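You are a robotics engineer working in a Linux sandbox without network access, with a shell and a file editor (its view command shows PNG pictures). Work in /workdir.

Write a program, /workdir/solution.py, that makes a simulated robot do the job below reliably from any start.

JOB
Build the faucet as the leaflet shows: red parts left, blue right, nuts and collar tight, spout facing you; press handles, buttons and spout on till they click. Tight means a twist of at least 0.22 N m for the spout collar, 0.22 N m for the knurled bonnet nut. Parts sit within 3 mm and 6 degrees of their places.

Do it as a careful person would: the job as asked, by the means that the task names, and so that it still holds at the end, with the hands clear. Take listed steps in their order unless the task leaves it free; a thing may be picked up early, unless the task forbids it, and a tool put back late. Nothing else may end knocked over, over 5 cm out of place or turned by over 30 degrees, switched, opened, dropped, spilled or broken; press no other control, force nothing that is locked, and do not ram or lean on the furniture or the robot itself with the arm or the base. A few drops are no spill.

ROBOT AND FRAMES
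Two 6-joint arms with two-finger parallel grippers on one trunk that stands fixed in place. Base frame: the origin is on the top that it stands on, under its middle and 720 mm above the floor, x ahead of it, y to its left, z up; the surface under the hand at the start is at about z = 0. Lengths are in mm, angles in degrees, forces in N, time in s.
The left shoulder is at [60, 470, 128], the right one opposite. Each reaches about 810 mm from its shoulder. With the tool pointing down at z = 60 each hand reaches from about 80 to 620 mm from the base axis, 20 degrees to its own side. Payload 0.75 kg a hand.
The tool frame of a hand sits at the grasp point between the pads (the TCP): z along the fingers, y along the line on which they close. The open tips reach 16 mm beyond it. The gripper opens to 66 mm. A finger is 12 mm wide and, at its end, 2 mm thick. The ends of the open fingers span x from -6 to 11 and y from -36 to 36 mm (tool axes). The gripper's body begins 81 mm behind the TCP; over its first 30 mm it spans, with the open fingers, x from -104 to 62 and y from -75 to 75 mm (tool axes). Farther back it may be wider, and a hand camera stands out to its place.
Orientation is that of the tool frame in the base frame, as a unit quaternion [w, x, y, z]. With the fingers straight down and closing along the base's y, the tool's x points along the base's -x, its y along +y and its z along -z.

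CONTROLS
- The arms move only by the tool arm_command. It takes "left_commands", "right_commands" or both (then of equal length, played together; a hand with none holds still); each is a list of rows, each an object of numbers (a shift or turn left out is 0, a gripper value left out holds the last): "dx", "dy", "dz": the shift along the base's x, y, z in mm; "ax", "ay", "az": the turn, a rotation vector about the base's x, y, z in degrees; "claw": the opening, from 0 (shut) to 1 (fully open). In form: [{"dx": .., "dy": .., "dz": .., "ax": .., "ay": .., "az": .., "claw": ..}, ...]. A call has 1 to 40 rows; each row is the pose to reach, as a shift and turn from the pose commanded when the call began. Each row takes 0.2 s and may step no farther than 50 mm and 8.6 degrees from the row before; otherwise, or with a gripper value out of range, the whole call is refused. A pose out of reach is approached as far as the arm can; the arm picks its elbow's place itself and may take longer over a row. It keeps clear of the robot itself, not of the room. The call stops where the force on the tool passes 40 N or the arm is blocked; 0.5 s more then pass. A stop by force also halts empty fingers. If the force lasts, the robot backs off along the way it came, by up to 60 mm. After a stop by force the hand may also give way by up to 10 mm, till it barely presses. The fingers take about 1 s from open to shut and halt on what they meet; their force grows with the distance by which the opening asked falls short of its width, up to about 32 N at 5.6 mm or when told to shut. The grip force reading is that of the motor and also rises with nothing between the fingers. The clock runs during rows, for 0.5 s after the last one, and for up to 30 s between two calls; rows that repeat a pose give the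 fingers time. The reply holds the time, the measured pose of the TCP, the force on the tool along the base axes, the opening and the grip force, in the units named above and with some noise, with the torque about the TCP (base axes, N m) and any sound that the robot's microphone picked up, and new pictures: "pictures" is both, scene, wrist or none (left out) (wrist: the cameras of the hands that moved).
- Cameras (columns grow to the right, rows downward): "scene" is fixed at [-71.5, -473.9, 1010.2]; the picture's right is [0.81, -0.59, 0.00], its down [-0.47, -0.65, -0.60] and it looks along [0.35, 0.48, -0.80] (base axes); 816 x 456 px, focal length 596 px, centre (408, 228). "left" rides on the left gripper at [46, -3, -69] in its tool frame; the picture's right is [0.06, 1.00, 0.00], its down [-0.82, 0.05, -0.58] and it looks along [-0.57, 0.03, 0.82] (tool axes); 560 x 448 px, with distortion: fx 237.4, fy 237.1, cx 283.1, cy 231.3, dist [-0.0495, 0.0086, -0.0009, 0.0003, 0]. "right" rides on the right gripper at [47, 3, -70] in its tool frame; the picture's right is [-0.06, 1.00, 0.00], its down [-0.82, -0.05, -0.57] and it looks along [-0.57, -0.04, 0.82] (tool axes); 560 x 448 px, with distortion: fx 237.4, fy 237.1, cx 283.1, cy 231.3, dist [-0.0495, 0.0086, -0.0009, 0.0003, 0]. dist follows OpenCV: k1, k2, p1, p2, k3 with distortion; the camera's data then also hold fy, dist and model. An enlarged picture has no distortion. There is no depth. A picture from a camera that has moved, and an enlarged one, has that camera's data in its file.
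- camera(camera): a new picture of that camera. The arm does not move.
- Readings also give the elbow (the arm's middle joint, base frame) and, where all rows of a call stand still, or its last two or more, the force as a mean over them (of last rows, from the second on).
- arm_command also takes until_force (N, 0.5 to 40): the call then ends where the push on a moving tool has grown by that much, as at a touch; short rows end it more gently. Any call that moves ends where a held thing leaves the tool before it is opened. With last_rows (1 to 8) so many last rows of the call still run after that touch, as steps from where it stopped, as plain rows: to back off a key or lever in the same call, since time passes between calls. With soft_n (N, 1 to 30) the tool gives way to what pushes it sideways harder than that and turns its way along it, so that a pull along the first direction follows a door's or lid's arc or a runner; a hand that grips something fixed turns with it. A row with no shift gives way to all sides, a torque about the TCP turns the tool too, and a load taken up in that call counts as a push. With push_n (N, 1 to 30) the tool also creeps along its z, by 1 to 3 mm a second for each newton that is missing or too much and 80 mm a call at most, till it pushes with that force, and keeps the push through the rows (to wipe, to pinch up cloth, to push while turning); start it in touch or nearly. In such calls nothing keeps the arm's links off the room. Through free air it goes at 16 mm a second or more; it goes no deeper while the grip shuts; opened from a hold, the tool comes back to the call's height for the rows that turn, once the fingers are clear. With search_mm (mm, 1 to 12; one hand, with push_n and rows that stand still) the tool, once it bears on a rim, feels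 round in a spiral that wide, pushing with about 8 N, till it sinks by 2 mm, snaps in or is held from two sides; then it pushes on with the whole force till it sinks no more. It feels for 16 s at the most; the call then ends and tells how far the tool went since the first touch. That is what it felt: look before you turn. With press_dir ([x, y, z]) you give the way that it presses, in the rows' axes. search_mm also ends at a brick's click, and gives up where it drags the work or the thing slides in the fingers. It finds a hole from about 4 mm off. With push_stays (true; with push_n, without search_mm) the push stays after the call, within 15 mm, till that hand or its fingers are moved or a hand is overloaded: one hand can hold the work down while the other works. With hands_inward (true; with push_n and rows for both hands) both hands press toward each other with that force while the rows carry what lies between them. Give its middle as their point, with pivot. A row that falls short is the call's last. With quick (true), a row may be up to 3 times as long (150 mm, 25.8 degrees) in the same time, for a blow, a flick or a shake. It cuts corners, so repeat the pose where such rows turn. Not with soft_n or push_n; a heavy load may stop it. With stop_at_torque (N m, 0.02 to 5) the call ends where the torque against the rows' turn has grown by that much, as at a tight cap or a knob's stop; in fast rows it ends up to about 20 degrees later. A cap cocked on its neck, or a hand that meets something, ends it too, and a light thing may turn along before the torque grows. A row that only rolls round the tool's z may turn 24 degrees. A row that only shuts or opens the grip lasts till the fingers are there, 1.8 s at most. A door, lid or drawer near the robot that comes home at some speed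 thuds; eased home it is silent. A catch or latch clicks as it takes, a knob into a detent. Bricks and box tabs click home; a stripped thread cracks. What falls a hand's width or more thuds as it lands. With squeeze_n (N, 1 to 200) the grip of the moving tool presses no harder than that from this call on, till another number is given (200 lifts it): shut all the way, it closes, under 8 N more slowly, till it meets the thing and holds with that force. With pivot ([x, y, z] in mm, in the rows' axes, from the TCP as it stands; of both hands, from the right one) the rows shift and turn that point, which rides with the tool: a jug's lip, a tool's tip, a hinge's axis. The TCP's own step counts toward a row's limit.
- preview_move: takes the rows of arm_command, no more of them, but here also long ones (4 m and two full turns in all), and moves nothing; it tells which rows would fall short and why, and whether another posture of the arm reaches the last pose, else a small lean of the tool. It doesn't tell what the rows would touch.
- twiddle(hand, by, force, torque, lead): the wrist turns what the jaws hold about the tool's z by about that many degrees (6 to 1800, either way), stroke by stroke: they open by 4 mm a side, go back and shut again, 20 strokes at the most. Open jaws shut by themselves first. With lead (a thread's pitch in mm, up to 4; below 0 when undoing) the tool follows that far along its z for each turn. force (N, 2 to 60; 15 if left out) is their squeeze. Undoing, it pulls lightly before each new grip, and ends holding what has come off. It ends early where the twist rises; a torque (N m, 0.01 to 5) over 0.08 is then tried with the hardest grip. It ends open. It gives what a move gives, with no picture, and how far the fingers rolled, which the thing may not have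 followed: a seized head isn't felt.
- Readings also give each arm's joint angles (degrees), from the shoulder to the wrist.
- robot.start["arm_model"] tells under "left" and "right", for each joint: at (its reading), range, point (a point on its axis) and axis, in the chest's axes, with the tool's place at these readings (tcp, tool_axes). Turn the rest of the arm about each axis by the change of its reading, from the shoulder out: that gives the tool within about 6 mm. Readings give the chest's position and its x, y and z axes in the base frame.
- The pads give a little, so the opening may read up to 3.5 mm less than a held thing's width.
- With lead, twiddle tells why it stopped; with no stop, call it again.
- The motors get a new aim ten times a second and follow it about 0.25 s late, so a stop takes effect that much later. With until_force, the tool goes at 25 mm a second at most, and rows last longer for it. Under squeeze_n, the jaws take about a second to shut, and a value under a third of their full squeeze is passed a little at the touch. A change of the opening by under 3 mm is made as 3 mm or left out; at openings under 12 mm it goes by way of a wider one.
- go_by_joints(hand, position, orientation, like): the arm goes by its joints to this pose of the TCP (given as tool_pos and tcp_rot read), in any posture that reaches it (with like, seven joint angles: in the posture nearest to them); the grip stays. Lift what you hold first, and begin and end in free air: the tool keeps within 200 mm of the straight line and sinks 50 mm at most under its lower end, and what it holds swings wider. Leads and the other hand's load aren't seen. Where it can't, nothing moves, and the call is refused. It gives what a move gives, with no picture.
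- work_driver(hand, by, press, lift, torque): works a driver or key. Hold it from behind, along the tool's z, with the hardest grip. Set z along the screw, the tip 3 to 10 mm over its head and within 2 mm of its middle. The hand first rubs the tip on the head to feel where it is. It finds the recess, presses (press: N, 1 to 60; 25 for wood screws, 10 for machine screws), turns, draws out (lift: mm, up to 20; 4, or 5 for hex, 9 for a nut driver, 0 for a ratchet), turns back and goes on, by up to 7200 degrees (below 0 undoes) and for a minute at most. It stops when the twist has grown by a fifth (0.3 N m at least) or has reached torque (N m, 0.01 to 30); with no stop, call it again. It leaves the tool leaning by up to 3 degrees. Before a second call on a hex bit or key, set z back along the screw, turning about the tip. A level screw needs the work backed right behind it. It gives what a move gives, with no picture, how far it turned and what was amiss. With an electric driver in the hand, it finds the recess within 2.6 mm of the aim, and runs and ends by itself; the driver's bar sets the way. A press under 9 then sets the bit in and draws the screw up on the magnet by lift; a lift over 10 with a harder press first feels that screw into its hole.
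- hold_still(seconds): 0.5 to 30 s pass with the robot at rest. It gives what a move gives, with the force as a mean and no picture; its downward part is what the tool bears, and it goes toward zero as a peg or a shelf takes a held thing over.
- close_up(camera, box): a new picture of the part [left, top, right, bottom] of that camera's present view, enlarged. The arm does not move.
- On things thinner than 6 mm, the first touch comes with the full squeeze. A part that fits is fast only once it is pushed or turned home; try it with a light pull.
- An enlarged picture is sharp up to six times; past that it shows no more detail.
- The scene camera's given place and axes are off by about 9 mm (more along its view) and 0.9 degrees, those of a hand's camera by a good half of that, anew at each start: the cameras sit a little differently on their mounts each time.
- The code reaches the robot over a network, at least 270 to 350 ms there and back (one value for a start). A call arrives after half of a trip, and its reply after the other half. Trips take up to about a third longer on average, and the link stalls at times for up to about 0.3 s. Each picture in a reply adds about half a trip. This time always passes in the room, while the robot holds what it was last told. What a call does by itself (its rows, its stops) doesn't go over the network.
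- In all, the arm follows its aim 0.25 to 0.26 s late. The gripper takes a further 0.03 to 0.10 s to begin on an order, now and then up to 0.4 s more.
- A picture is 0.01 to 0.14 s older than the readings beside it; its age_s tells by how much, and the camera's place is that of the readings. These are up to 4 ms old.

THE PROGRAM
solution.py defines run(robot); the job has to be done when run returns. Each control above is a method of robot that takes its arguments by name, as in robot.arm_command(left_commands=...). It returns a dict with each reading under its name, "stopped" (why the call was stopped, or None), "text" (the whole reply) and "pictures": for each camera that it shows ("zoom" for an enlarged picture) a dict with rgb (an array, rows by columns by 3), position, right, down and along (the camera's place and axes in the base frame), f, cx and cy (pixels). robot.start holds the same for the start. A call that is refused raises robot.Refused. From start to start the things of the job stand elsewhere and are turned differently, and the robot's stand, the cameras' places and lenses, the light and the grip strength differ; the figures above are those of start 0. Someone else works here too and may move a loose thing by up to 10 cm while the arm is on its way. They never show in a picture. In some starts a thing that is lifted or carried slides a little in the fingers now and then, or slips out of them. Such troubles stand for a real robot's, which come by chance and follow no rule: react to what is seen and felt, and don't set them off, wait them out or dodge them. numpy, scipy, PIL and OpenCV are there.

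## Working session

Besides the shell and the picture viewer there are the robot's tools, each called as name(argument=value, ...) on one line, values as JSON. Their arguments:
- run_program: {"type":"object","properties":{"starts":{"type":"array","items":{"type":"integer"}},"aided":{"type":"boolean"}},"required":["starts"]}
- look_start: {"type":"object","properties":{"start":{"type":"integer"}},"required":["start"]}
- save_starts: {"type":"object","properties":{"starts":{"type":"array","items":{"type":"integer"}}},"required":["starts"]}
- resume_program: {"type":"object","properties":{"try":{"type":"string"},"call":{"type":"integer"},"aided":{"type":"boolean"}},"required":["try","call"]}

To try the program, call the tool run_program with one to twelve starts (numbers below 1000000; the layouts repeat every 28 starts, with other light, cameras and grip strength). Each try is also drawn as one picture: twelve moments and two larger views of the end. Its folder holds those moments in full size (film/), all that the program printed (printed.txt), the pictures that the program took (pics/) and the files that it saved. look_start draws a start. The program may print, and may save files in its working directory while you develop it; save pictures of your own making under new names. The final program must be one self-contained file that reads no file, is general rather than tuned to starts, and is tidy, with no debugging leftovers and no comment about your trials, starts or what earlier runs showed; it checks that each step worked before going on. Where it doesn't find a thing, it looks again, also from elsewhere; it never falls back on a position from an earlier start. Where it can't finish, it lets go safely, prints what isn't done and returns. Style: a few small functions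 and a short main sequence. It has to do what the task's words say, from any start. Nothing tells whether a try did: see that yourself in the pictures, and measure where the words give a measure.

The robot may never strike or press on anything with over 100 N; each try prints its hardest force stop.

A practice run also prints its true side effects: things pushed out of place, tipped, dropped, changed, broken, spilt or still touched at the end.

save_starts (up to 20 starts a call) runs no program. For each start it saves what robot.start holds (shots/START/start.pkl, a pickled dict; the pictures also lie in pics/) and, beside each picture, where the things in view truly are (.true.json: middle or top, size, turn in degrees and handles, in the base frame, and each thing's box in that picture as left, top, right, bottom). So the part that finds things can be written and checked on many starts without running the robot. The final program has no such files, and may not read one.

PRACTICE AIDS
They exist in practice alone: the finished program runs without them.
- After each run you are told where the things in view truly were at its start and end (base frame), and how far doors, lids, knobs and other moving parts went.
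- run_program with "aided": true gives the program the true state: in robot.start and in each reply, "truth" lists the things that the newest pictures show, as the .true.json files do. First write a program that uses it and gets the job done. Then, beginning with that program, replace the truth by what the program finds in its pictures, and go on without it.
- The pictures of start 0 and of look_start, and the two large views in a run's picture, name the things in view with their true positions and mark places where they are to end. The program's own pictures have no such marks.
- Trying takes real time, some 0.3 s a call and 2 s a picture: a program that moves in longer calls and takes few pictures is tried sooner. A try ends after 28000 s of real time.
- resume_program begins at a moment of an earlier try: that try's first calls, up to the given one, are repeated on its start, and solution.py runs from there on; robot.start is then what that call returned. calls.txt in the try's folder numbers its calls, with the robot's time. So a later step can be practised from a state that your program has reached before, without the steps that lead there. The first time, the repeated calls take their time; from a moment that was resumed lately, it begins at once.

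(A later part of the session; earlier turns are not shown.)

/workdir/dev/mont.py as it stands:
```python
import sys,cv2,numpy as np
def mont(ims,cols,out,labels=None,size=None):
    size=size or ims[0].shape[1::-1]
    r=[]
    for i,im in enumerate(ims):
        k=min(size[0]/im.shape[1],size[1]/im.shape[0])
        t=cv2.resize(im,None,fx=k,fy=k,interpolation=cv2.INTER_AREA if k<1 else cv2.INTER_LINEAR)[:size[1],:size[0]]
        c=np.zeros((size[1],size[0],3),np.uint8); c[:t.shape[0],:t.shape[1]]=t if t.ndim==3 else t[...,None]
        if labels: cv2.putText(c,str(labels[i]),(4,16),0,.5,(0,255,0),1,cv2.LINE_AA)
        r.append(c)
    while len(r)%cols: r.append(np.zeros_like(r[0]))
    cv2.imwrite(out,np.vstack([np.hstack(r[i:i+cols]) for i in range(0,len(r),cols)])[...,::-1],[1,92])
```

View /workdir/runs/055_start188/film.png

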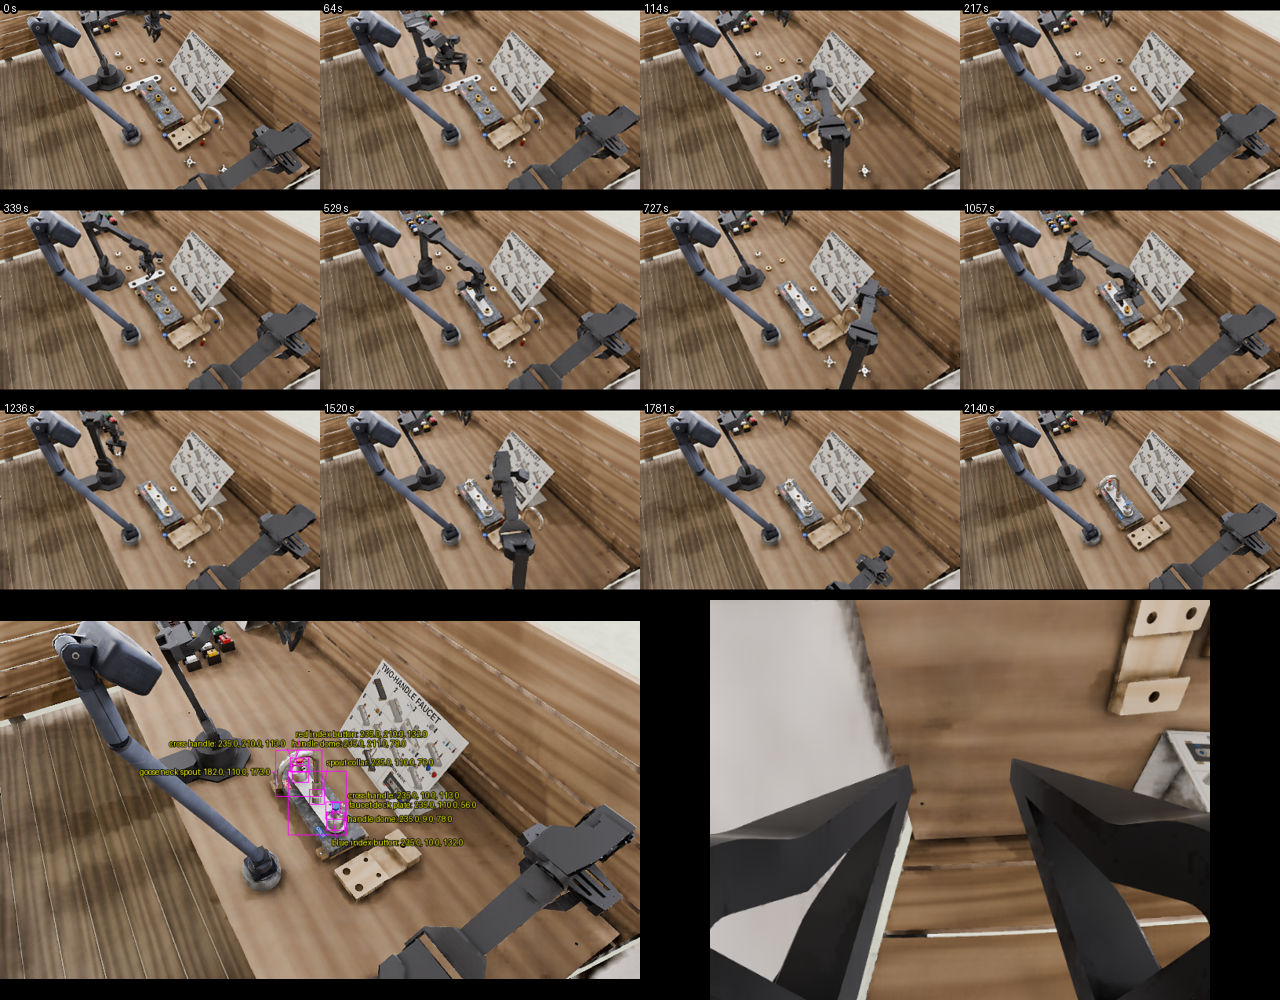

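View /workdir/out/s.jpg

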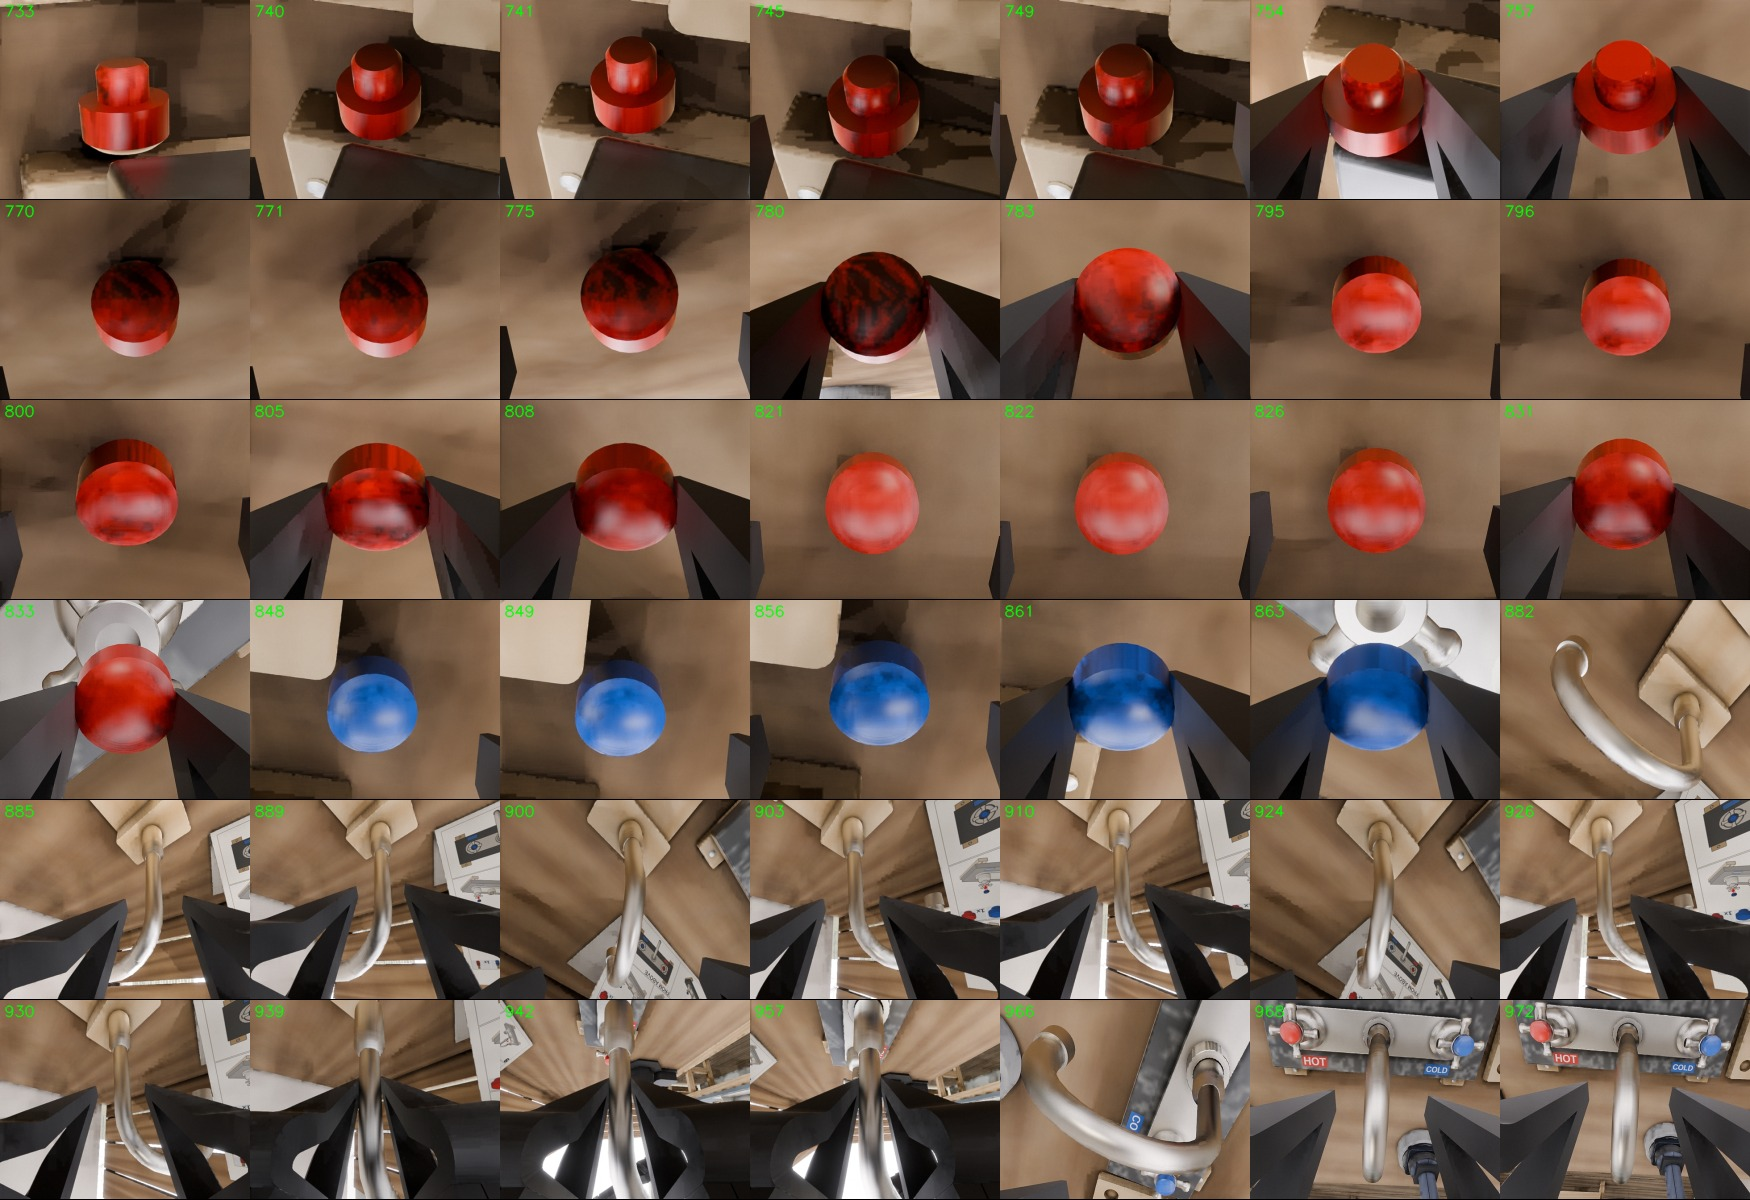

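run_program(starts=[200,201,202,203,204,205,206,207,208,209,210,211])

```text
start 200: the program ran to its end; ended at 1652 s after 749 calls; force stops 0; side effects: none; picture: runs/056_start200/film.png
truly, at the start (base frame, mm): faucet deck plate middle [261.0, -8.0, 6.0], turned -10.0 degrees; red valve cartridge middle [168.0, -352.0, 33.0], turned -118.0 degrees; handle dome middle [259.0, 122.0, 16.0], turned -10.0 degrees; blue valve cartridge middle [360.0, -254.0, 33.0], turned -139.0 degrees; handle dome middle [441.0, -190.0, 16.0], turned 109.0 degrees; spout collar middle [452.0, 35.0, 14.0], turned -58.0 degrees; knurled bonnet nut middle [98.0, 161.0, 10.0], turned 32.0 degrees; cross handle middle [443.0, -750.0, 17.0], turned -97.0 degrees; red index button middle [453.0, -412.0, 9.0], turned -40.0 degrees; knurled bonnet nut middle [384.0, 177.0, 10.0], turned 95.0 degrees; blue index button middle [161.0, -265.0, 9.0], turned -129.0 degrees; gooseneck spout middle [455.0, -598.0, 120.0], turned -9.0 degrees; leaflet middle [607.0, -195.0, 133.0], turned -91.0 degrees; faucet parts block middle [380.0, -529.0, 20.0], turned -99.0 degrees
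truly, at the end (base frame, mm): faucet deck plate middle [286.0, -240.0, 56.0], turned -90.0 degrees; red valve cartridge middle [285.0, -140.0, 85.0], turned -85.0 degrees; handle dome middle [285.0, -140.0, 78.0], turned -14.0 degrees; handle dome middle [284.0, -340.0, 78.0], turned 153.0 degrees; spout collar middle [285.0, -240.0, 76.0], turned -73.0 degrees; knurled bonnet nut middle [285.0, -340.0, 73.0], turned 3.0 degrees; cross handle middle [285.0, -340.0, 113.0], turned 0.0 degrees; red index button middle [285.0, -140.0, 132.0], turned 34.0 degrees; knurled bonnet nut middle [285.0, -140.0, 73.0], turned 29.0 degrees; cross handle middle [285.0, -140.0, 113.0], turned 90.0 degrees; blue index button middle [285.0, -340.0, 132.0], turned -129.0 degrees; gooseneck spout middle [232.0, -239.0, 173.0], turned -91.0 degrees; faucet parts block middle [379.0, -529.0, 20.0], turned -99.0 degrees; leaflet middle [607.0, -195.0, 133.0], turned -91.0 degrees

start 201: the program ran to its end; ended at 1691 s after 755 calls; force stops 0; side effects: none; picture: runs/056_start201/film.png
truly, at the start (base frame, mm): faucet deck plate middle [63.0, 209.0, 6.0], turned -112.0 degrees; red valve cartridge middle [218.0, -248.0, 33.0], turned 156.0 degrees; handle dome middle [358.0, 474.0, 16.0], turned 99.0 degrees; blue valve cartridge middle [426.0, -229.0, 33.0], turned 45.0 degrees; handle dome middle [392.0, 173.0, 16.0], turned -46.0 degrees; spout collar middle [453.0, 463.0, 14.0], turned 18.0 degrees; knurled bonnet nut middle [225.0, 470.0, 10.0], turned 80.0 degrees; cross handle middle [77.0, -91.0, 17.0], turned -119.0 degrees; red index button middle [305.0, -367.0, 9.0], turned -119.0 degrees; knurled bonnet nut middle [303.0, 605.0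, 10.0], turned -104.0 degrees; cross handle middle [391.0, -18.0, 17.0], turned 11.0 degrees; blue index button middle [350.0, 52.0, 9.0], turned -114.0 degrees; gooseneck spout middle [348.0, -235.0, 120.0], turned 2.0 degrees; leaflet middle [567.0, 133.0, 133.0], turned -90.0 degrees; faucet parts block middle [262.0, -181.0, 20.0], turned -88.0 degrees
truly, at the end (base frame, mm): faucet deck plate middle [235.0, 111.0, 56.0], turned -90.0 degrees; handle dome middle [235.0, 211.0, 78.0], turned 9.0 degrees; blue valve cartridge middle [235.0, 11.0, 85.0], turned -39.0 degrees; handle dome middle [234.0, 11.0, 78.0], turned -91.0 degrees; spout collar middle [235.0, 110.0, 76.0], turned -88.0 degrees; knurled bonnet nut middle [235.0, 10.0, 73.0], turned -131.0 degrees; cross handle middle [235.0, 10.0, 113.0], turned -91.0 degrees; red index button middle [235.0, 210.0, 132.0], turned -76.0 degrees; knurled bonnet nut middle [235.0, 210.0, 73.0], turned 91.0 degrees; cross handle middle [235.0, 210.0, 113.0], turned 0.0 degrees; blue index button middle [235.0, 10.0, 132.0], turned -145.0 degrees; gooseneck spout middle [182.0, 110.0, 173.0], turned -90.0 degrees; faucet parts block middle [261.0, -181.0, 20.0], turned -88.0 degrees

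start 202: the program ran to its end; ended at 2000 s after 882 calls; force stops 0; side effects: none; picture: runs/056_start202/film.png
truly, at the start (base frame, mm): faucet deck plate middle [328.0, 343.0, 6.0], turned -1.0 degrees; red valve cartridge middle [152.0, -172.0, 33.0], turned -2.0 degrees; handle dome middle [450.0, 55.0, 16.0], turned 146.0 degrees; blue valve cartridge middle [286.0, -418.0, 33.0], turned 30.0 degrees; handle dome middle [161.0, 198.0, 16.0], turned -4.0 degrees; spout collar middle [558.0, 352.0, 14.0], turned 173.0 degrees; knurled bonnet nut middle [220.0, 464.0, 10.0], turned -15.0 degrees; cross handle middle [452.0, -66.0, 17.0], turned 103.0 degrees; red index button middle [480.0, -172.0, 9.0], turned 148.0 degrees; knurled bonnet nut middle [383.0, 451.0, 10.0], turned -64.0 degrees; cross handle middle [196.0, -357.0, 17.0], turned 5.0 degrees; blue index button middle [159.0, -260.0, 9.0], turned -84.0 degrees; gooseneck spout middle [405.0, -271.0, 120.0], turned 2.0 degrees; faucet parts block middle [317.0, -218.0, 20.0], turned -88.0 degrees
truly, at the end (base frame, mm): faucet deck plate middle [285.0, 61.0, 56.0], turned -90.0 degrees; red valve cartridge middle [286.0, 160.0, 85.0], turned 22.0 degrees; handle dome middle [285.0, -40.0, 78.0], turned 102.0 degrees; handle dome middle [285.0, 160.0, 78.0], turned -107.0 degrees; spout collar middle [285.0, 60.0, 76.0], turned -60.0 degrees; cross handle middle [285.0, 160.0, 113.0], turned -180.0 degrees; red index button middle [285.0, 160.0, 132.0], turned 103.0 degrees; cross handle middle [285.0, -40.0, 113.0], turned 1.0 degrees; blue index button middle [285.0, -40.0, 132.0], turned -99.0 degrees; gooseneck spout middle [232.0, 58.0, 173.0], turned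 -88.0 degrees; faucet parts block middle [320.0, -222.0, 20.0], turned -85.0 degrees
Trying again: something is in the way of the left hand.
Trying again: the dome is not where it was seen.

start 203: the program ran to its end; ended at 1905 s after 852 calls; force stops 0; side effects: none; picture: runs/056_start203/film.png
truly, at the start (base frame, mm): faucet deck plate middle [257.0, 357.0, 6.0], turned 11.0 degrees; red valve cartridge middle [283.0, -397.0, 33.0], turned 177.0 degrees; handle dome middle [422.0, 129.0, 16.0], turned 6.0 degrees; blue valve cartridge middle [229.0, -396.0, 33.0], turned 152.0 degrees; handle dome middle [216.0, 572.0, 16.0], turned -22.0 degrees; spout collar middle [484.0, 322.0, 14.0], turned 85.0 degrees; knurled bonnet nut middle [238.0, 498.0, 10.0], turned -48.0 degrees; cross handle middle [93.0, -260.0, 17.0], turned 36.0 degrees; red index button middle [456.0, -182.0, 9.0], turned 162.0 degrees; knurled bonnet nut middle [510.0, 384.0, 10.0], turned -83.0 degrees; cross handle middle [434.0, -58.0, 17.0], turned -64.0 degrees; gooseneck spout middle [405.0, -266.0, 120.0], turned 0.0 degrees; leaflet middle [624.0, 102.0, 133.0], turned -90.0 degrees; faucet parts block middle [320.0, -210.0, 20.0], turned -90.0 degrees
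truly, at the end (base frame, mm): faucet deck plate middle [286.0, 59.0, 56.0], turned -90.0 degrees; red valve cartridge middle [285.0, 159.0, 85.0], turned -87.0 degrees; handle dome middle [285.0, -40.0, 78.0], turned -43.0 degrees; handle dome middle [284.0, 160.0, 78.0], turned -142.0 degrees; spout collar middle [285.0, 60.0, 76.0], turned -53.0 degrees; knurled bonnet nut middle [285.0, 160.0, 73.0], turned -149.0 degrees; cross handle middle [285.0, -40.0, 113.0], turned 0.0 degrees; red index button middle [285.0, 160.0, 132.0], turned 132.0 degrees; knurled bonnet nut middle [285.0, -40.0, 73.0], turned 166.0 degrees; cross handle middle [285.0, 160.0, 113.0], turned 0.0 degrees; blue index button middle [285.0, -40.0, 132.0], turned 145.0 degrees; gooseneck spout middle [232.0, 59.0, 173.0], turned -89.0 degrees; faucet parts block middle [318.0, -211.0, 20.0], turned -90.0 degrees
Trying again: the spout binds in its hole.

start 204: the program ran to its end; ended at 2006 s after 902 calls; force stops 0; side effects: none; picture: runs/056_start204/film.png
truly, at the start (base frame, mm): faucet deck plate middle [338.0, 230.0, 6.0], turned -180.0 degrees; red valve cartridge middle [449.0, -288.0, 33.0], turned -99.0 degrees; handle dome middle [453.0, 115.0, 16.0], turned -6.0 degrees; blue valve cartridge middle [287.0, -404.0, 33.0], turned 2.0 degrees; handle dome middle [61.0, 130.0, 16.0], turned 154.0 degrees; spout collar middle [519.0, 308.0, 14.0], turned -167.0 degrees; knurled bonnet nut middle [146.0, 303.0, 10.0], turned 77.0 degrees; cross handle middle [480.0, -511.0, 17.0], turned 166.0 degrees; red index button middle [177.0, -407.0, 9.0], turned -147.0 degrees; knurled bonnet nut middle [450.0, 376.0, 10.0], turned -127.0 degrees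; cross handle middle [405.0, -32.0, 17.0], turned -46.0 degrees; blue index button middle [488.0, -354.0, 9.0], turned -138.0 degrees; gooseneck spout middle [360.0, -364.0, 120.0], turned 2.0 degrees; faucet parts block middle [274.0, -311.0, 20.0], turned -88.0 degrees; leaflet middle [615.0, 0.0, 133.0], turned -89.0 degrees
truly, at the end (base frame, mm): faucet deck plate middle [284.0, -41.0, 56.0], turned -90.0 degrees; handle dome middle [285.0, -140.0, 78.0], turned 71.0 degrees; blue valve cartridge middle [285.0, -140.0, 85.0], turned -161.0 degrees; handle dome middle [285.0, 61.0, 78.0], turned 137.0 degrees; spout collar middle [285.0, -40.0, 76.0], turned 58.0 degrees; knurled bonnet nut middle [285.0, -140.0, 73.0], turned 85.0 degrees; cross handle middle [285.0, -140.0, 113.0], turned -180.0 degrees; red index button middle [285.0, 60.0, 132.0], turned 33.0 degrees; cross handle middle [285.0, 60.0, 113.0], turned 0.0 degrees; blue index button middle [285.0, -140.0, 132.0], turned -109.0 degrees; gooseneck spout middle [232.0, -41.0, 173.0], turned -89.0 degrees; faucet parts block middle [275.0, -311.0, 20.0], turned -88.0 degrees
Trying again: the dome is not where it was seen.

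start 205: the program ran to its end; ended at 1967 s after 879 calls; force stops 0; side effects: none; picture: runs/056_start205/film.png
truly, at the start (base frame, mm): faucet deck plate middle [276.0, 284.0, 6.0], turned 6.0 degrees; red valve cartridge middle [357.0, -131.0, 33.0], turned 91.0 degrees; handle dome middle [271.0, 554.0, 16.0], turned -85.0 degrees; blue valve cartridge middle [293.0, -372.0, 33.0], turned -87.0 degrees; handle dome middle [446.0, 388.0, 16.0], turned -164.0 degrees; spout collar middle [387.0, 483.0, 14.0], turned -79.0 degrees; knurled bonnet nut middle [210.0, 444.0, 10.0], turned -145.0 degrees; cross handle middle [32.0, -191.0, 17.0], turned 178.0 degrees; red index button middle [202.0, -135.0, 9.0], turned -4.0 degrees; knurled bonnet nut middle [472.0, 541.0, 10.0], turned 27.0 degrees; cross handle middle [493.0, -201.0, 17.0], turned 153.0 degrees; blue index button middle [426.0, -390.0, 9.0], turned 55.0 degrees; gooseneck spout middle [404.0, -274.0, 120.0], turned 5.0 degrees; faucet parts block middle [315.0, -225.0, 20.0], turned -85.0 degrees; leaflet middle [623.0, 102.0, 133.0], turned -90.0 degrees
truly, at the end (base frame, mm): faucet deck plate middle [285.0, 60.0, 56.0], turned -90.0 degrees; handle dome middle [285.0, 160.0, 78.0], turned 155.0 degrees; handle dome middle [285.0, -40.0, 78.0], turned 121.0 degrees; spout collar middle [285.0, 60.0, 76.0], turned 178.0 degrees; knurled bonnet nut middle [285.0, -40.0, 73.0], turned -121.0 degrees; cross handle middle [285.0, 160.0, 113.0], turned 90.0 degrees; knurled bonnet nut middle [285.0, 160.0, 73.0], turned -125.0 degrees; cross handle middle [285.0, -40.0, 113.0], turned 178.0 degrees; blue index button middle [285.0, -40.0, 132.0], turned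 130.0 degrees; gooseneck spout middle [232.0, 59.0, 173.0], turned -89.0 degrees; faucet parts block middle [321.0, -232.0, 20.0], turned -80.0 degrees

start 206: the program ran to its end; ended at 1821 s after 778 calls; force stops 0; side effects: none; picture: runs/056_start206/film.png
truly, at the start (base frame, mm): faucet deck plate middle [230.0, 282.0, 6.0], turned -178.0 degrees; red valve cartridge middle [399.0, -124.0, 33.0], turned -8.0 degrees; handle dome middle [405.0, 77.0, 16.0], turned -119.0 degrees; blue valve cartridge middle [466.0, -370.0, 33.0], turned 1.0 degrees; handle dome middle [389.0, -39.0, 16.0], turned -29.0 degrees; spout collar middle [429.0, 271.0, 14.0], turned 40.0 degrees; knurled bonnet nut middle [191.0, 430.0, 10.0], turned 77.0 degrees; cross handle middle [258.0, -420.0, 17.0], turned 22.0 degrees; red index button middle [289.0, -225.0, 9.0], turned 84.0 degrees; knurled bonnet nut middle [375.0, 358.0, 10.0], turned 99.0 degrees; cross handle middle [336.0, -519.0, 17.0], turned 48.0 degrees; blue index button middle [149.0, -343.0, 9.0], turned -100.0 degrees; gooseneck spout middle [407.0, -363.0, 120.0], turned 1.0 degrees; faucet parts block middle [321.0, -308.0, 20.0], turned -89.0 degrees; leaflet middle [587.0, -106.0, 133.0], turned -84.0 degrees
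truly, at the end (base frame, mm): faucet deck plate middle [286.0, -40.0, 56.0], turned -90.0 degrees; handle dome middle [285.0, 60.0, 78.0], turned -178.0 degrees; handle dome middle [285.0, -139.0, 78.0], turned 61.0 degrees; spout collar middle [285.0, -40.0, 76.0], turned -15.0 degrees; knurled bonnet nut middle [285.0, 60.0, 73.0], turned -61.0 degrees; cross handle middle [285.0, 60.0, 113.0], turned 0.0 degrees; knurled bonnet nut middle [285.0, -140.0, 73.0], turned 96.0 degrees; cross handle middle [285.0, -140.0, 113.0], turned 90.0 degrees; blue index button middle [285.0, -140.0, 132.0], turned -146.0 degrees; gooseneck spout middle [232.0, -41.0, 173.0], turned -88.0 degrees; faucet parts block middle [321.0, -309.0, 20.0], turned -89.0 degrees
Trying again: the nut is not where it was seen.

start 207: the program ran to its end; ended at 2139 s after 953 calls; force stops 0; side effects: none; picture: runs/056_start207/film.png
truly, at the start (base frame, mm): faucet deck plate middle [329.0, 41.0, 6.0], turned -11.0 degrees; red valve cartridge middle [425.0, -326.0, 33.0], turned -111.0 degrees; handle dome middle [105.0, 280.0, 16.0], turned -134.0 degrees; blue valve cartridge middle [386.0, -335.0, 33.0], turned -99.0 degrees; handle dome middle [109.0, -22.0, 16.0], turned 47.0 degrees; spout collar middle [386.0, 229.0, 14.0], turned -59.0 degrees; knurled bonnet nut middle [53.0, 130.0, 10.0], turned -172.0 degrees; cross handle middle [170.0, -636.0, 17.0], turned 58.0 degrees; red index button middle [339.0, -189.0, 9.0], turned -7.0 degrees; knurled bonnet nut middle [218.0, 157.0, 10.0], turned 97.0 degrees; cross handle middle [76.0, -284.0, 17.0], turned -83.0 degrees; blue index button middle [318.0, -232.0, 9.0], turned -7.0 degrees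; gooseneck spout middle [387.0, -503.0, 120.0], turned 10.0 degrees; faucet parts block middle [294.0, -462.0, 20.0], turned -80.0 degrees; leaflet middle [566.0, -251.0, 133.0], turned -90.0 degrees
truly, at the end (base frame, mm): faucet deck plate middle [235.0, -190.0, 56.0], turned -90.0 degrees; red valve cartridge middle [235.0, -90.0, 85.0], turned -104.0 degrees; handle dome middle [236.0, -90.0, 78.0], turned -119.0 degrees; blue valve cartridge middle [234.0, -290.0, 85.0], turned -94.0 degrees; handle dome middle [234.0, -291.0, 78.0], turned 122.0 degrees; spout collar middle [235.0, -190.0, 76.0], turned -116.0 degrees; cross handle middle [235.0, -290.0, 113.0], turned -180.0 degrees; red index button middle [235.0, -90.0, 132.0], turned 23.0 degrees; cross handle middle [235.0, -90.0, 113.0], turned 0.0 degrees; blue index button middle [235.0, -290.0, 132.0], turned 37.0 degrees; gooseneck spout middle [182.0, -189.0, 173.0], turned -91.0 degrees; faucet parts block middle [293.0, -462.0, 20.0], turned -80.0 degrees; leaflet middle [566.0, -251.0, 133.0], turned -90.0 degrees
Trying again: the right arm was stopped: stopped in row 5 (right hand): the held thing left the tool; the commanded pose is now the measured one.
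Trying again: the handle is not between the fingers.

start 208: the program ran to its end; ended at 2313 s after 959 calls; force stops 0; side effects: none; picture: runs/056_start208/film.png
truly, at the start (base frame, mm): faucet deck plate middle [226.0, 105.0, 6.0], turned 5.0 degrees; red valve cartridge middle [220.0, -464.0, 10.0], turned 105.0 degrees; handle dome middle [494.0, 288.0, 16.0], turned 163.0 degrees; blue valve cartridge middle [298.0, -597.0, 33.0], turned -172.0 degrees; handle dome middle [118.0, 229.0, 16.0], turned 167.0 degrees; spout collar middle [405.0, 194.0, 14.0], turned -146.0 degrees; knurled bonnet nut middle [300.0, 278.0, 10.0], turned 35.0 degrees; cross handle middle [113.0, -309.0, 17.0], turned -115.0 degrees; red index button middle [389.0, -503.0, 9.0], turned -134.0 degrees; knurled bonnet nut middle [242.0, 372.0, 10.0], turned -85.0 degrees; cross handle middle [451.0, -633.0, 17.0], turned -16.0 degrees; blue index button middle [360.0, -530.0, 9.0], turned -152.0 degrees; gooseneck spout middle [462.0, -449.0, 120.0], turned 11.0 degrees; leaflet middle [558.0, -47.0, 133.0], turned -92.0 degrees; faucet parts block middle [368.0, -411.0, 20.0], turned -79.0 degrees
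truly, at the end (base frame, mm): faucet deck plate middle [285.0, -140.0, 56.0], turned -90.0 degrees; red valve cartridge middle [285.0, -40.0, 85.0], turned -51.0 degrees; handle dome middle [285.0, -40.0, 78.0], turned 104.0 degrees; blue valve cartridge middle [285.0, -240.0, 85.0], turned -105.0 degrees; handle dome middle [285.0, -239.0, 78.0], turned -103.0 degrees; spout collar middle [285.0, -140.0, 76.0], turned -100.0 degrees; cross handle middle [285.0, -40.0, 113.0], turned -180.0 degrees; red index button middle [285.0, -40.0, 132.0], turned -33.0 degrees; knurled bonnet nut middle [285.0, -40.0, 73.0], turned 171.0 degrees; cross handle middle [285.0, -240.0, 113.0], turned 90.0 degrees; blue index button middle [285.0, -240.0, 132.0], turned 83.0 degrees; gooseneck spout middle [232.0, -139.0, 173.0], turned -91.0 degrees; faucet parts block middle [367.0, -410.0, 20.0], turned -79.0 degrees
Trying again: the red button is not what it seemed.
Trying again: the blue button is not where it was seen.
Trying again: the blue button is not what it seemed.

start 209: the program ran to its end; ended at 1791 s after 791 calls; force stops 0; side effects: none; picture: runs/056_start209/film.png
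truly, at the start (base frame, mm): faucet deck plate middle [301.0, 42.0, 6.0], turned -1.0 degrees; red valve cartridge middle [188.0, -331.0, 33.0], turned -93.0 degrees; handle dome middle [275.0, 121.0, 16.0], turned -178.0 degrees; blue valve cartridge middle [232.0, -438.0, 33.0], turned -12.0 degrees; handle dome middle [125.0, -138.0, 16.0], turned 85.0 degrees; spout collar middle [480.0, 169.0, 14.0], turned -150.0 degrees; knurled bonnet nut middle [209.0, 272.0, 10.0], turned 72.0 degrees; cross handle middle [99.0, -621.0, 17.0], turned -180.0 degrees; red index button middle [242.0, -707.0, 9.0], turned -152.0 degrees; knurled bonnet nut middle [391.0, 201.0, 10.0], turned -79.0 degrees; cross handle middle [324.0, -663.0, 17.0], turned -36.0 degrees; blue index button middle [210.0, -578.0, 9.0], turned -149.0 degrees; gooseneck spout middle [405.0, -566.0, 120.0], turned 0.0 degrees; leaflet middle [558.0, -297.0, 133.0], turned -91.0 degrees; faucet parts block middle [320.0, -510.0, 20.0], turned -90.0 degrees
truly, at the end (base frame, mm): faucet deck plate middle [285.0, -239.0, 56.0], turned -90.0 degrees; handle dome middle [285.0, -139.0, 78.0], turned -178.0 degrees; handle dome middle [284.0, -340.0, 78.0], turned 102.0 degrees; spout collar middle [285.0, -240.0, 76.0], turned 165.0 degrees; cross handle middle [285.0, -140.0, 113.0], turned -90.0 degrees; red index button middle [285.0, -140.0, 132.0], turned -61.0 degrees; knurled bonnet nut middle [285.0, -340.0, 73.0], turned -144.0 degrees; cross handle middle [285.0, -340.0, 113.0], turned 180.0 degrees; blue index button middle [285.0, -340.0, 132.0], turned -13.0 degrees; gooseneck spout middle [232.0, -240.0, 173.0], turned -90.0 degrees; faucet parts block middle [319.0, -510.0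, 20.0], turned -90.0 degrees; leaflet middle [558.0, -297.0, 133.0], turned -91.0 degrees

start 210: the program ran to its end; ended at 1899 s after 831 calls; force stops 0; side effects: none; picture: runs/056_start210/film.png
truly, at the start (base frame, mm): faucet deck plate middle [436.0, 73.0, 6.0], turned -89.0 degrees; red valve cartridge middle [189.0, -147.0, 33.0], turned -155.0 degrees; handle dome middle [466.0, 438.0, 16.0], turned 172.0 degrees; blue valve cartridge middle [155.0, -200.0, 33.0], turned 2.0 degrees; handle dome middle [34.0, 298.0, 16.0], turned 25.0 degrees; spout collar middle [257.0, 241.0, 14.0], turned 32.0 degrees; knurled bonnet nut middle [206.0, 378.0, 10.0], turned -102.0 degrees; cross handle middle [384.0, -548.0, 17.0], turned 4.0 degrees; red index button middle [417.0, 25.0, 21.0], turned -132.0 degrees; knurled bonnet nut middle [395.0, 313.0, 10.0], turned 61.0 degrees; cross handle middle [441.0, -152.0, 17.0], turned 50.0 degrees; blue index button middle [261.0, -235.0, 9.0], turned -143.0 degrees; gooseneck spout middle [459.0, -380.0, 120.0], turned 10.0 degrees; faucet parts block middle [366.0, -339.0, 20.0], turned -80.0 degrees; leaflet middle [625.0, -116.0, 133.0], turned -91.0 degrees
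truly, at the end (base frame, mm): faucet deck plate middle [284.0, -41.0, 56.0], turned -90.0 degrees; handle dome middle [285.0, 60.0, 78.0], turned 81.0 degrees; handle dome middle [285.0, -140.0, 78.0], turned 163.0 degrees; spout collar middle [285.0, -40.0, 76.0], turned -28.0 degrees; cross handle middle [285.0, -140.0, 113.0], turned 89.0 degrees; red index button middle [285.0, 60.0, 132.0], turned -53.0 degrees; cross handle middle [285.0, 60.0, 113.0], turned 90.0 degrees; blue index button middle [285.0, -140.0, 132.0], turned -10.0 degrees; gooseneck spout middle [232.0, -41.0, 173.0], turned -89.0 degrees; faucet parts block middle [366.0, -340.0, 20.0], turned -79.0 degrees
Trying again: the red button is not where it was seen.
Trying again: the red button is not what it seemed.
Trying again: the red button is not what it seemed.
Trying again: the red button did not click.

start 211: the program ran to its end; ended at 1870 s after 844 calls; force stops 0; side effects: none; picture: runs/056_start211/film.png
truly, at the start (base frame, mm): faucet deck plate middle [415.0, 38.0, 6.0], turned 99.0 degrees; red valve cartridge middle [143.0, -348.0, 33.0], turned -149.0 degrees; handle dome middle [99.0, 156.0, 16.0], turned 137.0 degrees; blue valve cartridge middle [169.0, -102.0, 33.0], turned 127.0 degrees; handle dome middle [497.0, 397.0, 16.0], turned 119.0 degrees; spout collar middle [454.0, 253.0, 14.0], turned 34.0 degrees; knurled bonnet nut middle [297.0, 423.0, 10.0], turned 137.0 degrees; cross handle middle [366.0, -495.0, 17.0], turned 13.0 degrees; red index button middle [149.0, -150.0, 9.0], turned 112.0 degrees; knurled bonnet nut middle [287.0, 267.0, 10.0], turned 38.0 degrees; cross handle middle [496.0, -304.0, 17.0], turned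 65.0 degrees; blue index button middle [403.0, -187.0, 9.0], turned -42.0 degrees; gooseneck spout middle [392.0, -372.0, 120.0], turned -4.0 degrees; faucet parts block middle [311.0, -310.0, 20.0], turned -94.0 degrees; leaflet middle [609.0, 11.0, 133.0], turned -90.0 degrees
truly, at the end (base frame, mm): faucet deck plate middle [285.0, -39.0, 56.0], turned -90.0 degrees; handle dome middle [284.0, -141.0, 78.0], turned -144.0 degrees; handle dome middle [284.0, 60.0, 78.0], turned 39.0 degrees; spout collar middle [285.0, -40.0, 76.0], turned -24.0 degrees; knurled bonnet nut middle [285.0, 60.0, 73.0], turned 15.0 degrees; cross handle middle [285.0, -140.0, 113.0], turned -90.0 degrees; red index button middle [285.0, 60.0, 132.0], turned 127.0 degrees; knurled bonnet nut middle [285.0, -140.0, 73.0], turned 63.0 degrees; cross handle middle [285.0, 60.0, 113.0], turned -90.0 degrees; gooseneck spout middle [232.0, -41.0, 173.0], turned -89.0 degrees; faucet parts block middle [310.0, -310.0, 20.0], turned -94.0 degrees
Trying again: the right arm was stopped: stopped in row 5 (right hand): the held thing left the tool; the commanded pose is now the measured one.
Trying again: the handle is not between the fingers.
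```

```bash
cd /workdir; cat > dev/ends.py <<'E'
import sys,glob,cv2,numpy as np
sys.path.insert(0,'/workdir/dev')
from mont import mont
run=int(sys.argv[1]); ims=[];lab=[]
for s in sys.argv[2].split(','):
    d=f'/workdir/runs/{run:03d}_start{s}'
    fs=sorted((int(f.split('/')[-1].split('_')[0]),f) for f in glob.glob(d+'/pics/*.png'))
    for n,f in fs[-6:]:
        ims.append(cv2.imread(f)[...,::-1]); lab.append(f'{s}:{n}')
mont(ims,6,'/workdir/out/s.jpg',lab,(330,264))
E
python3 dev/ends.py 56 205,206,211
```

```text
(no output)
```

View /workdir/out/s.jpg

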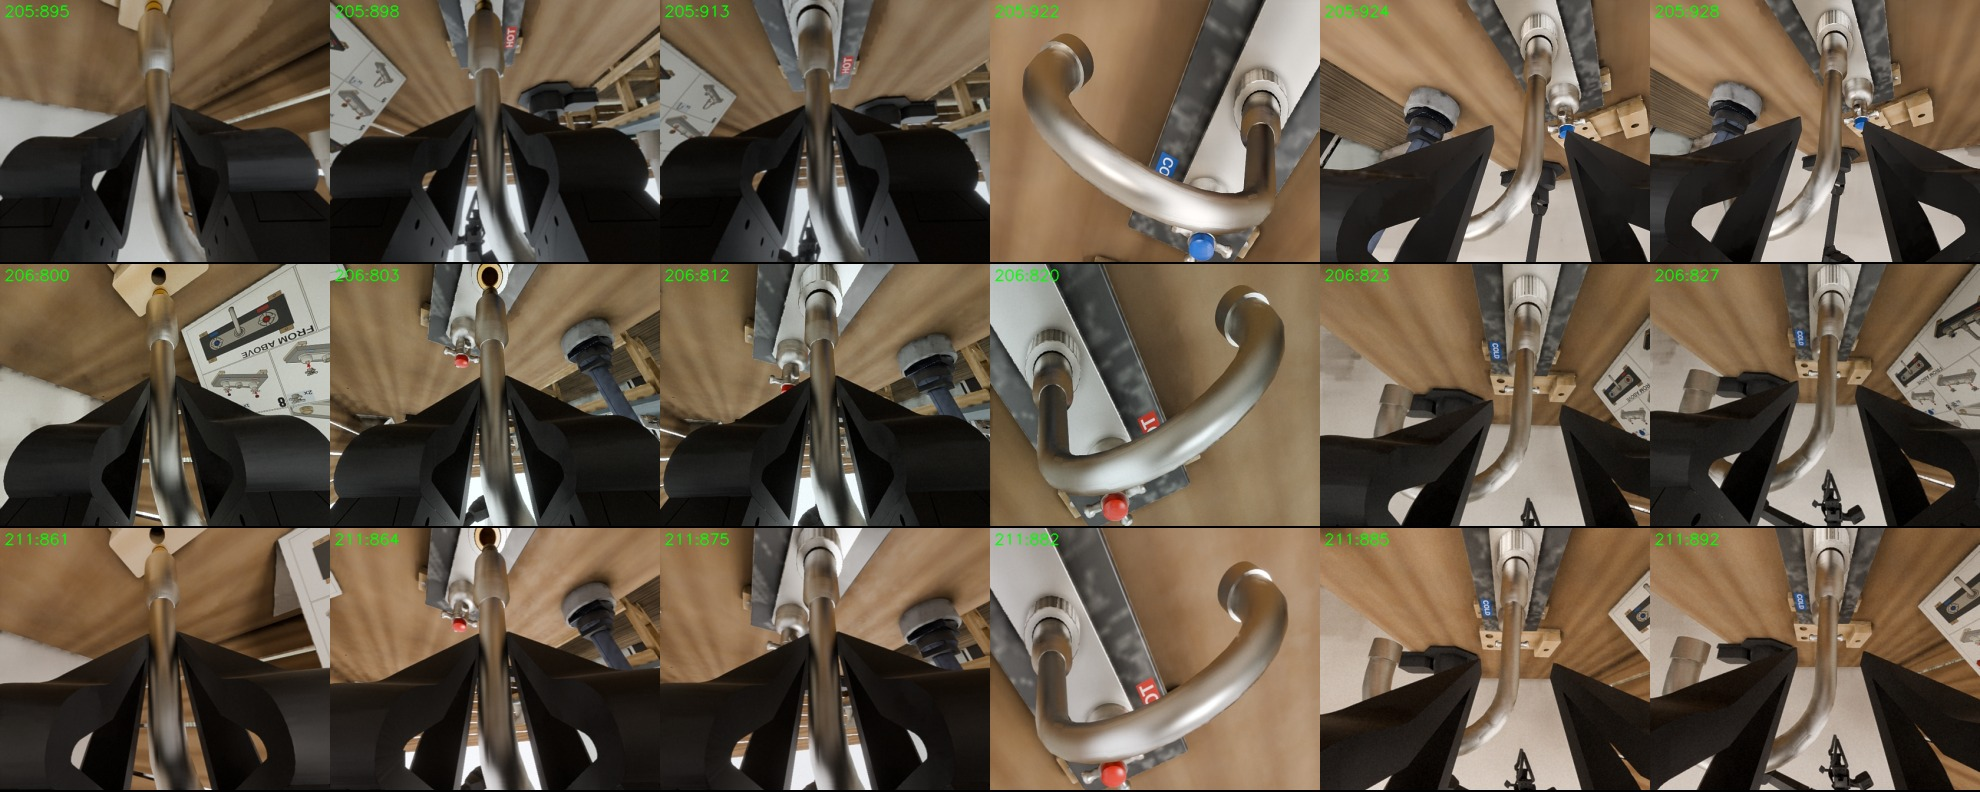

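```bash
cd /workdir; python3 - <<'E'
import sys,glob,cv2,numpy as np
sys.path.insert(0,'/workdir/dev')
from mont import mont
ims=[];lab=[]
for s in (205,211):
    for f in sorted(glob.glob(f'runs/056_start{s}/film/*.png'))[-2:]:
        im=cv2.imread(f)[...,::-1]
        ims.append(cv2.resize(im[70:290,150:480],(990,660),interpolation=cv2.INTER_CUBIC)); lab.append(f'{s} {f.split("/")[-1]}')
mont(ims,2,'/workdir/out/s.jpg',lab,(900,600))
E
```

```text
(no output)
```

View /workdir/out/s.jpg

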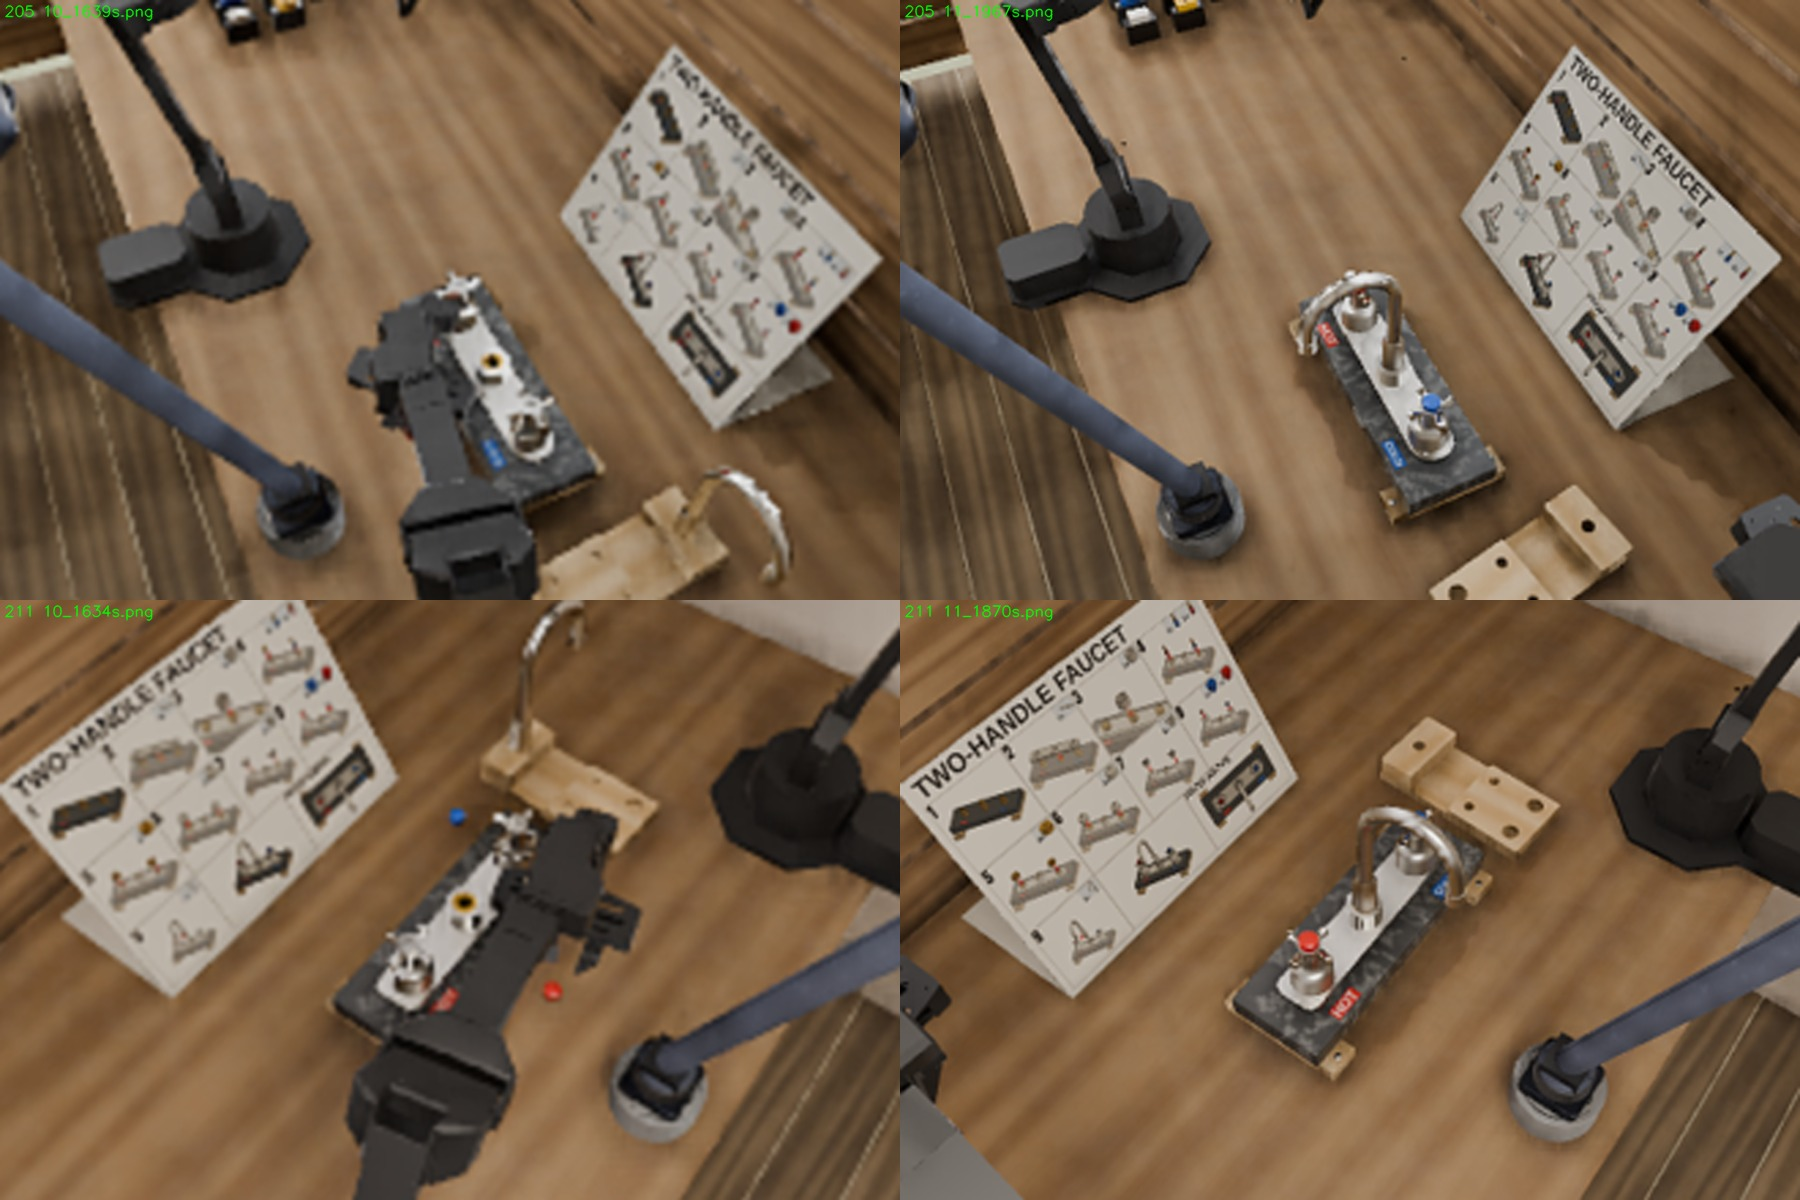

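```bash
cd /workdir; python3 - <<'E'
import sys,glob,cv2,numpy as np
sys.path.insert(0,'/workdir/dev')
from mont import mont
ims=[];lab=[]
for s,a,b in ((205,-24,-6),(210,-48,-18)):
    fs=sorted((int(f.split('/')[-1].split('_')[0]),f) for f in glob.glob(f'runs/056_start{s}/pics/*.png'))
    for n,f in fs[a:b]:
        ims.append(cv2.imread(f)[...,::-1]); lab.append(f'{s}:{n}')
mont(ims,8,'/workdir/out/s.jpg',lab,(245,196))
E
```

```text
(no output)
```

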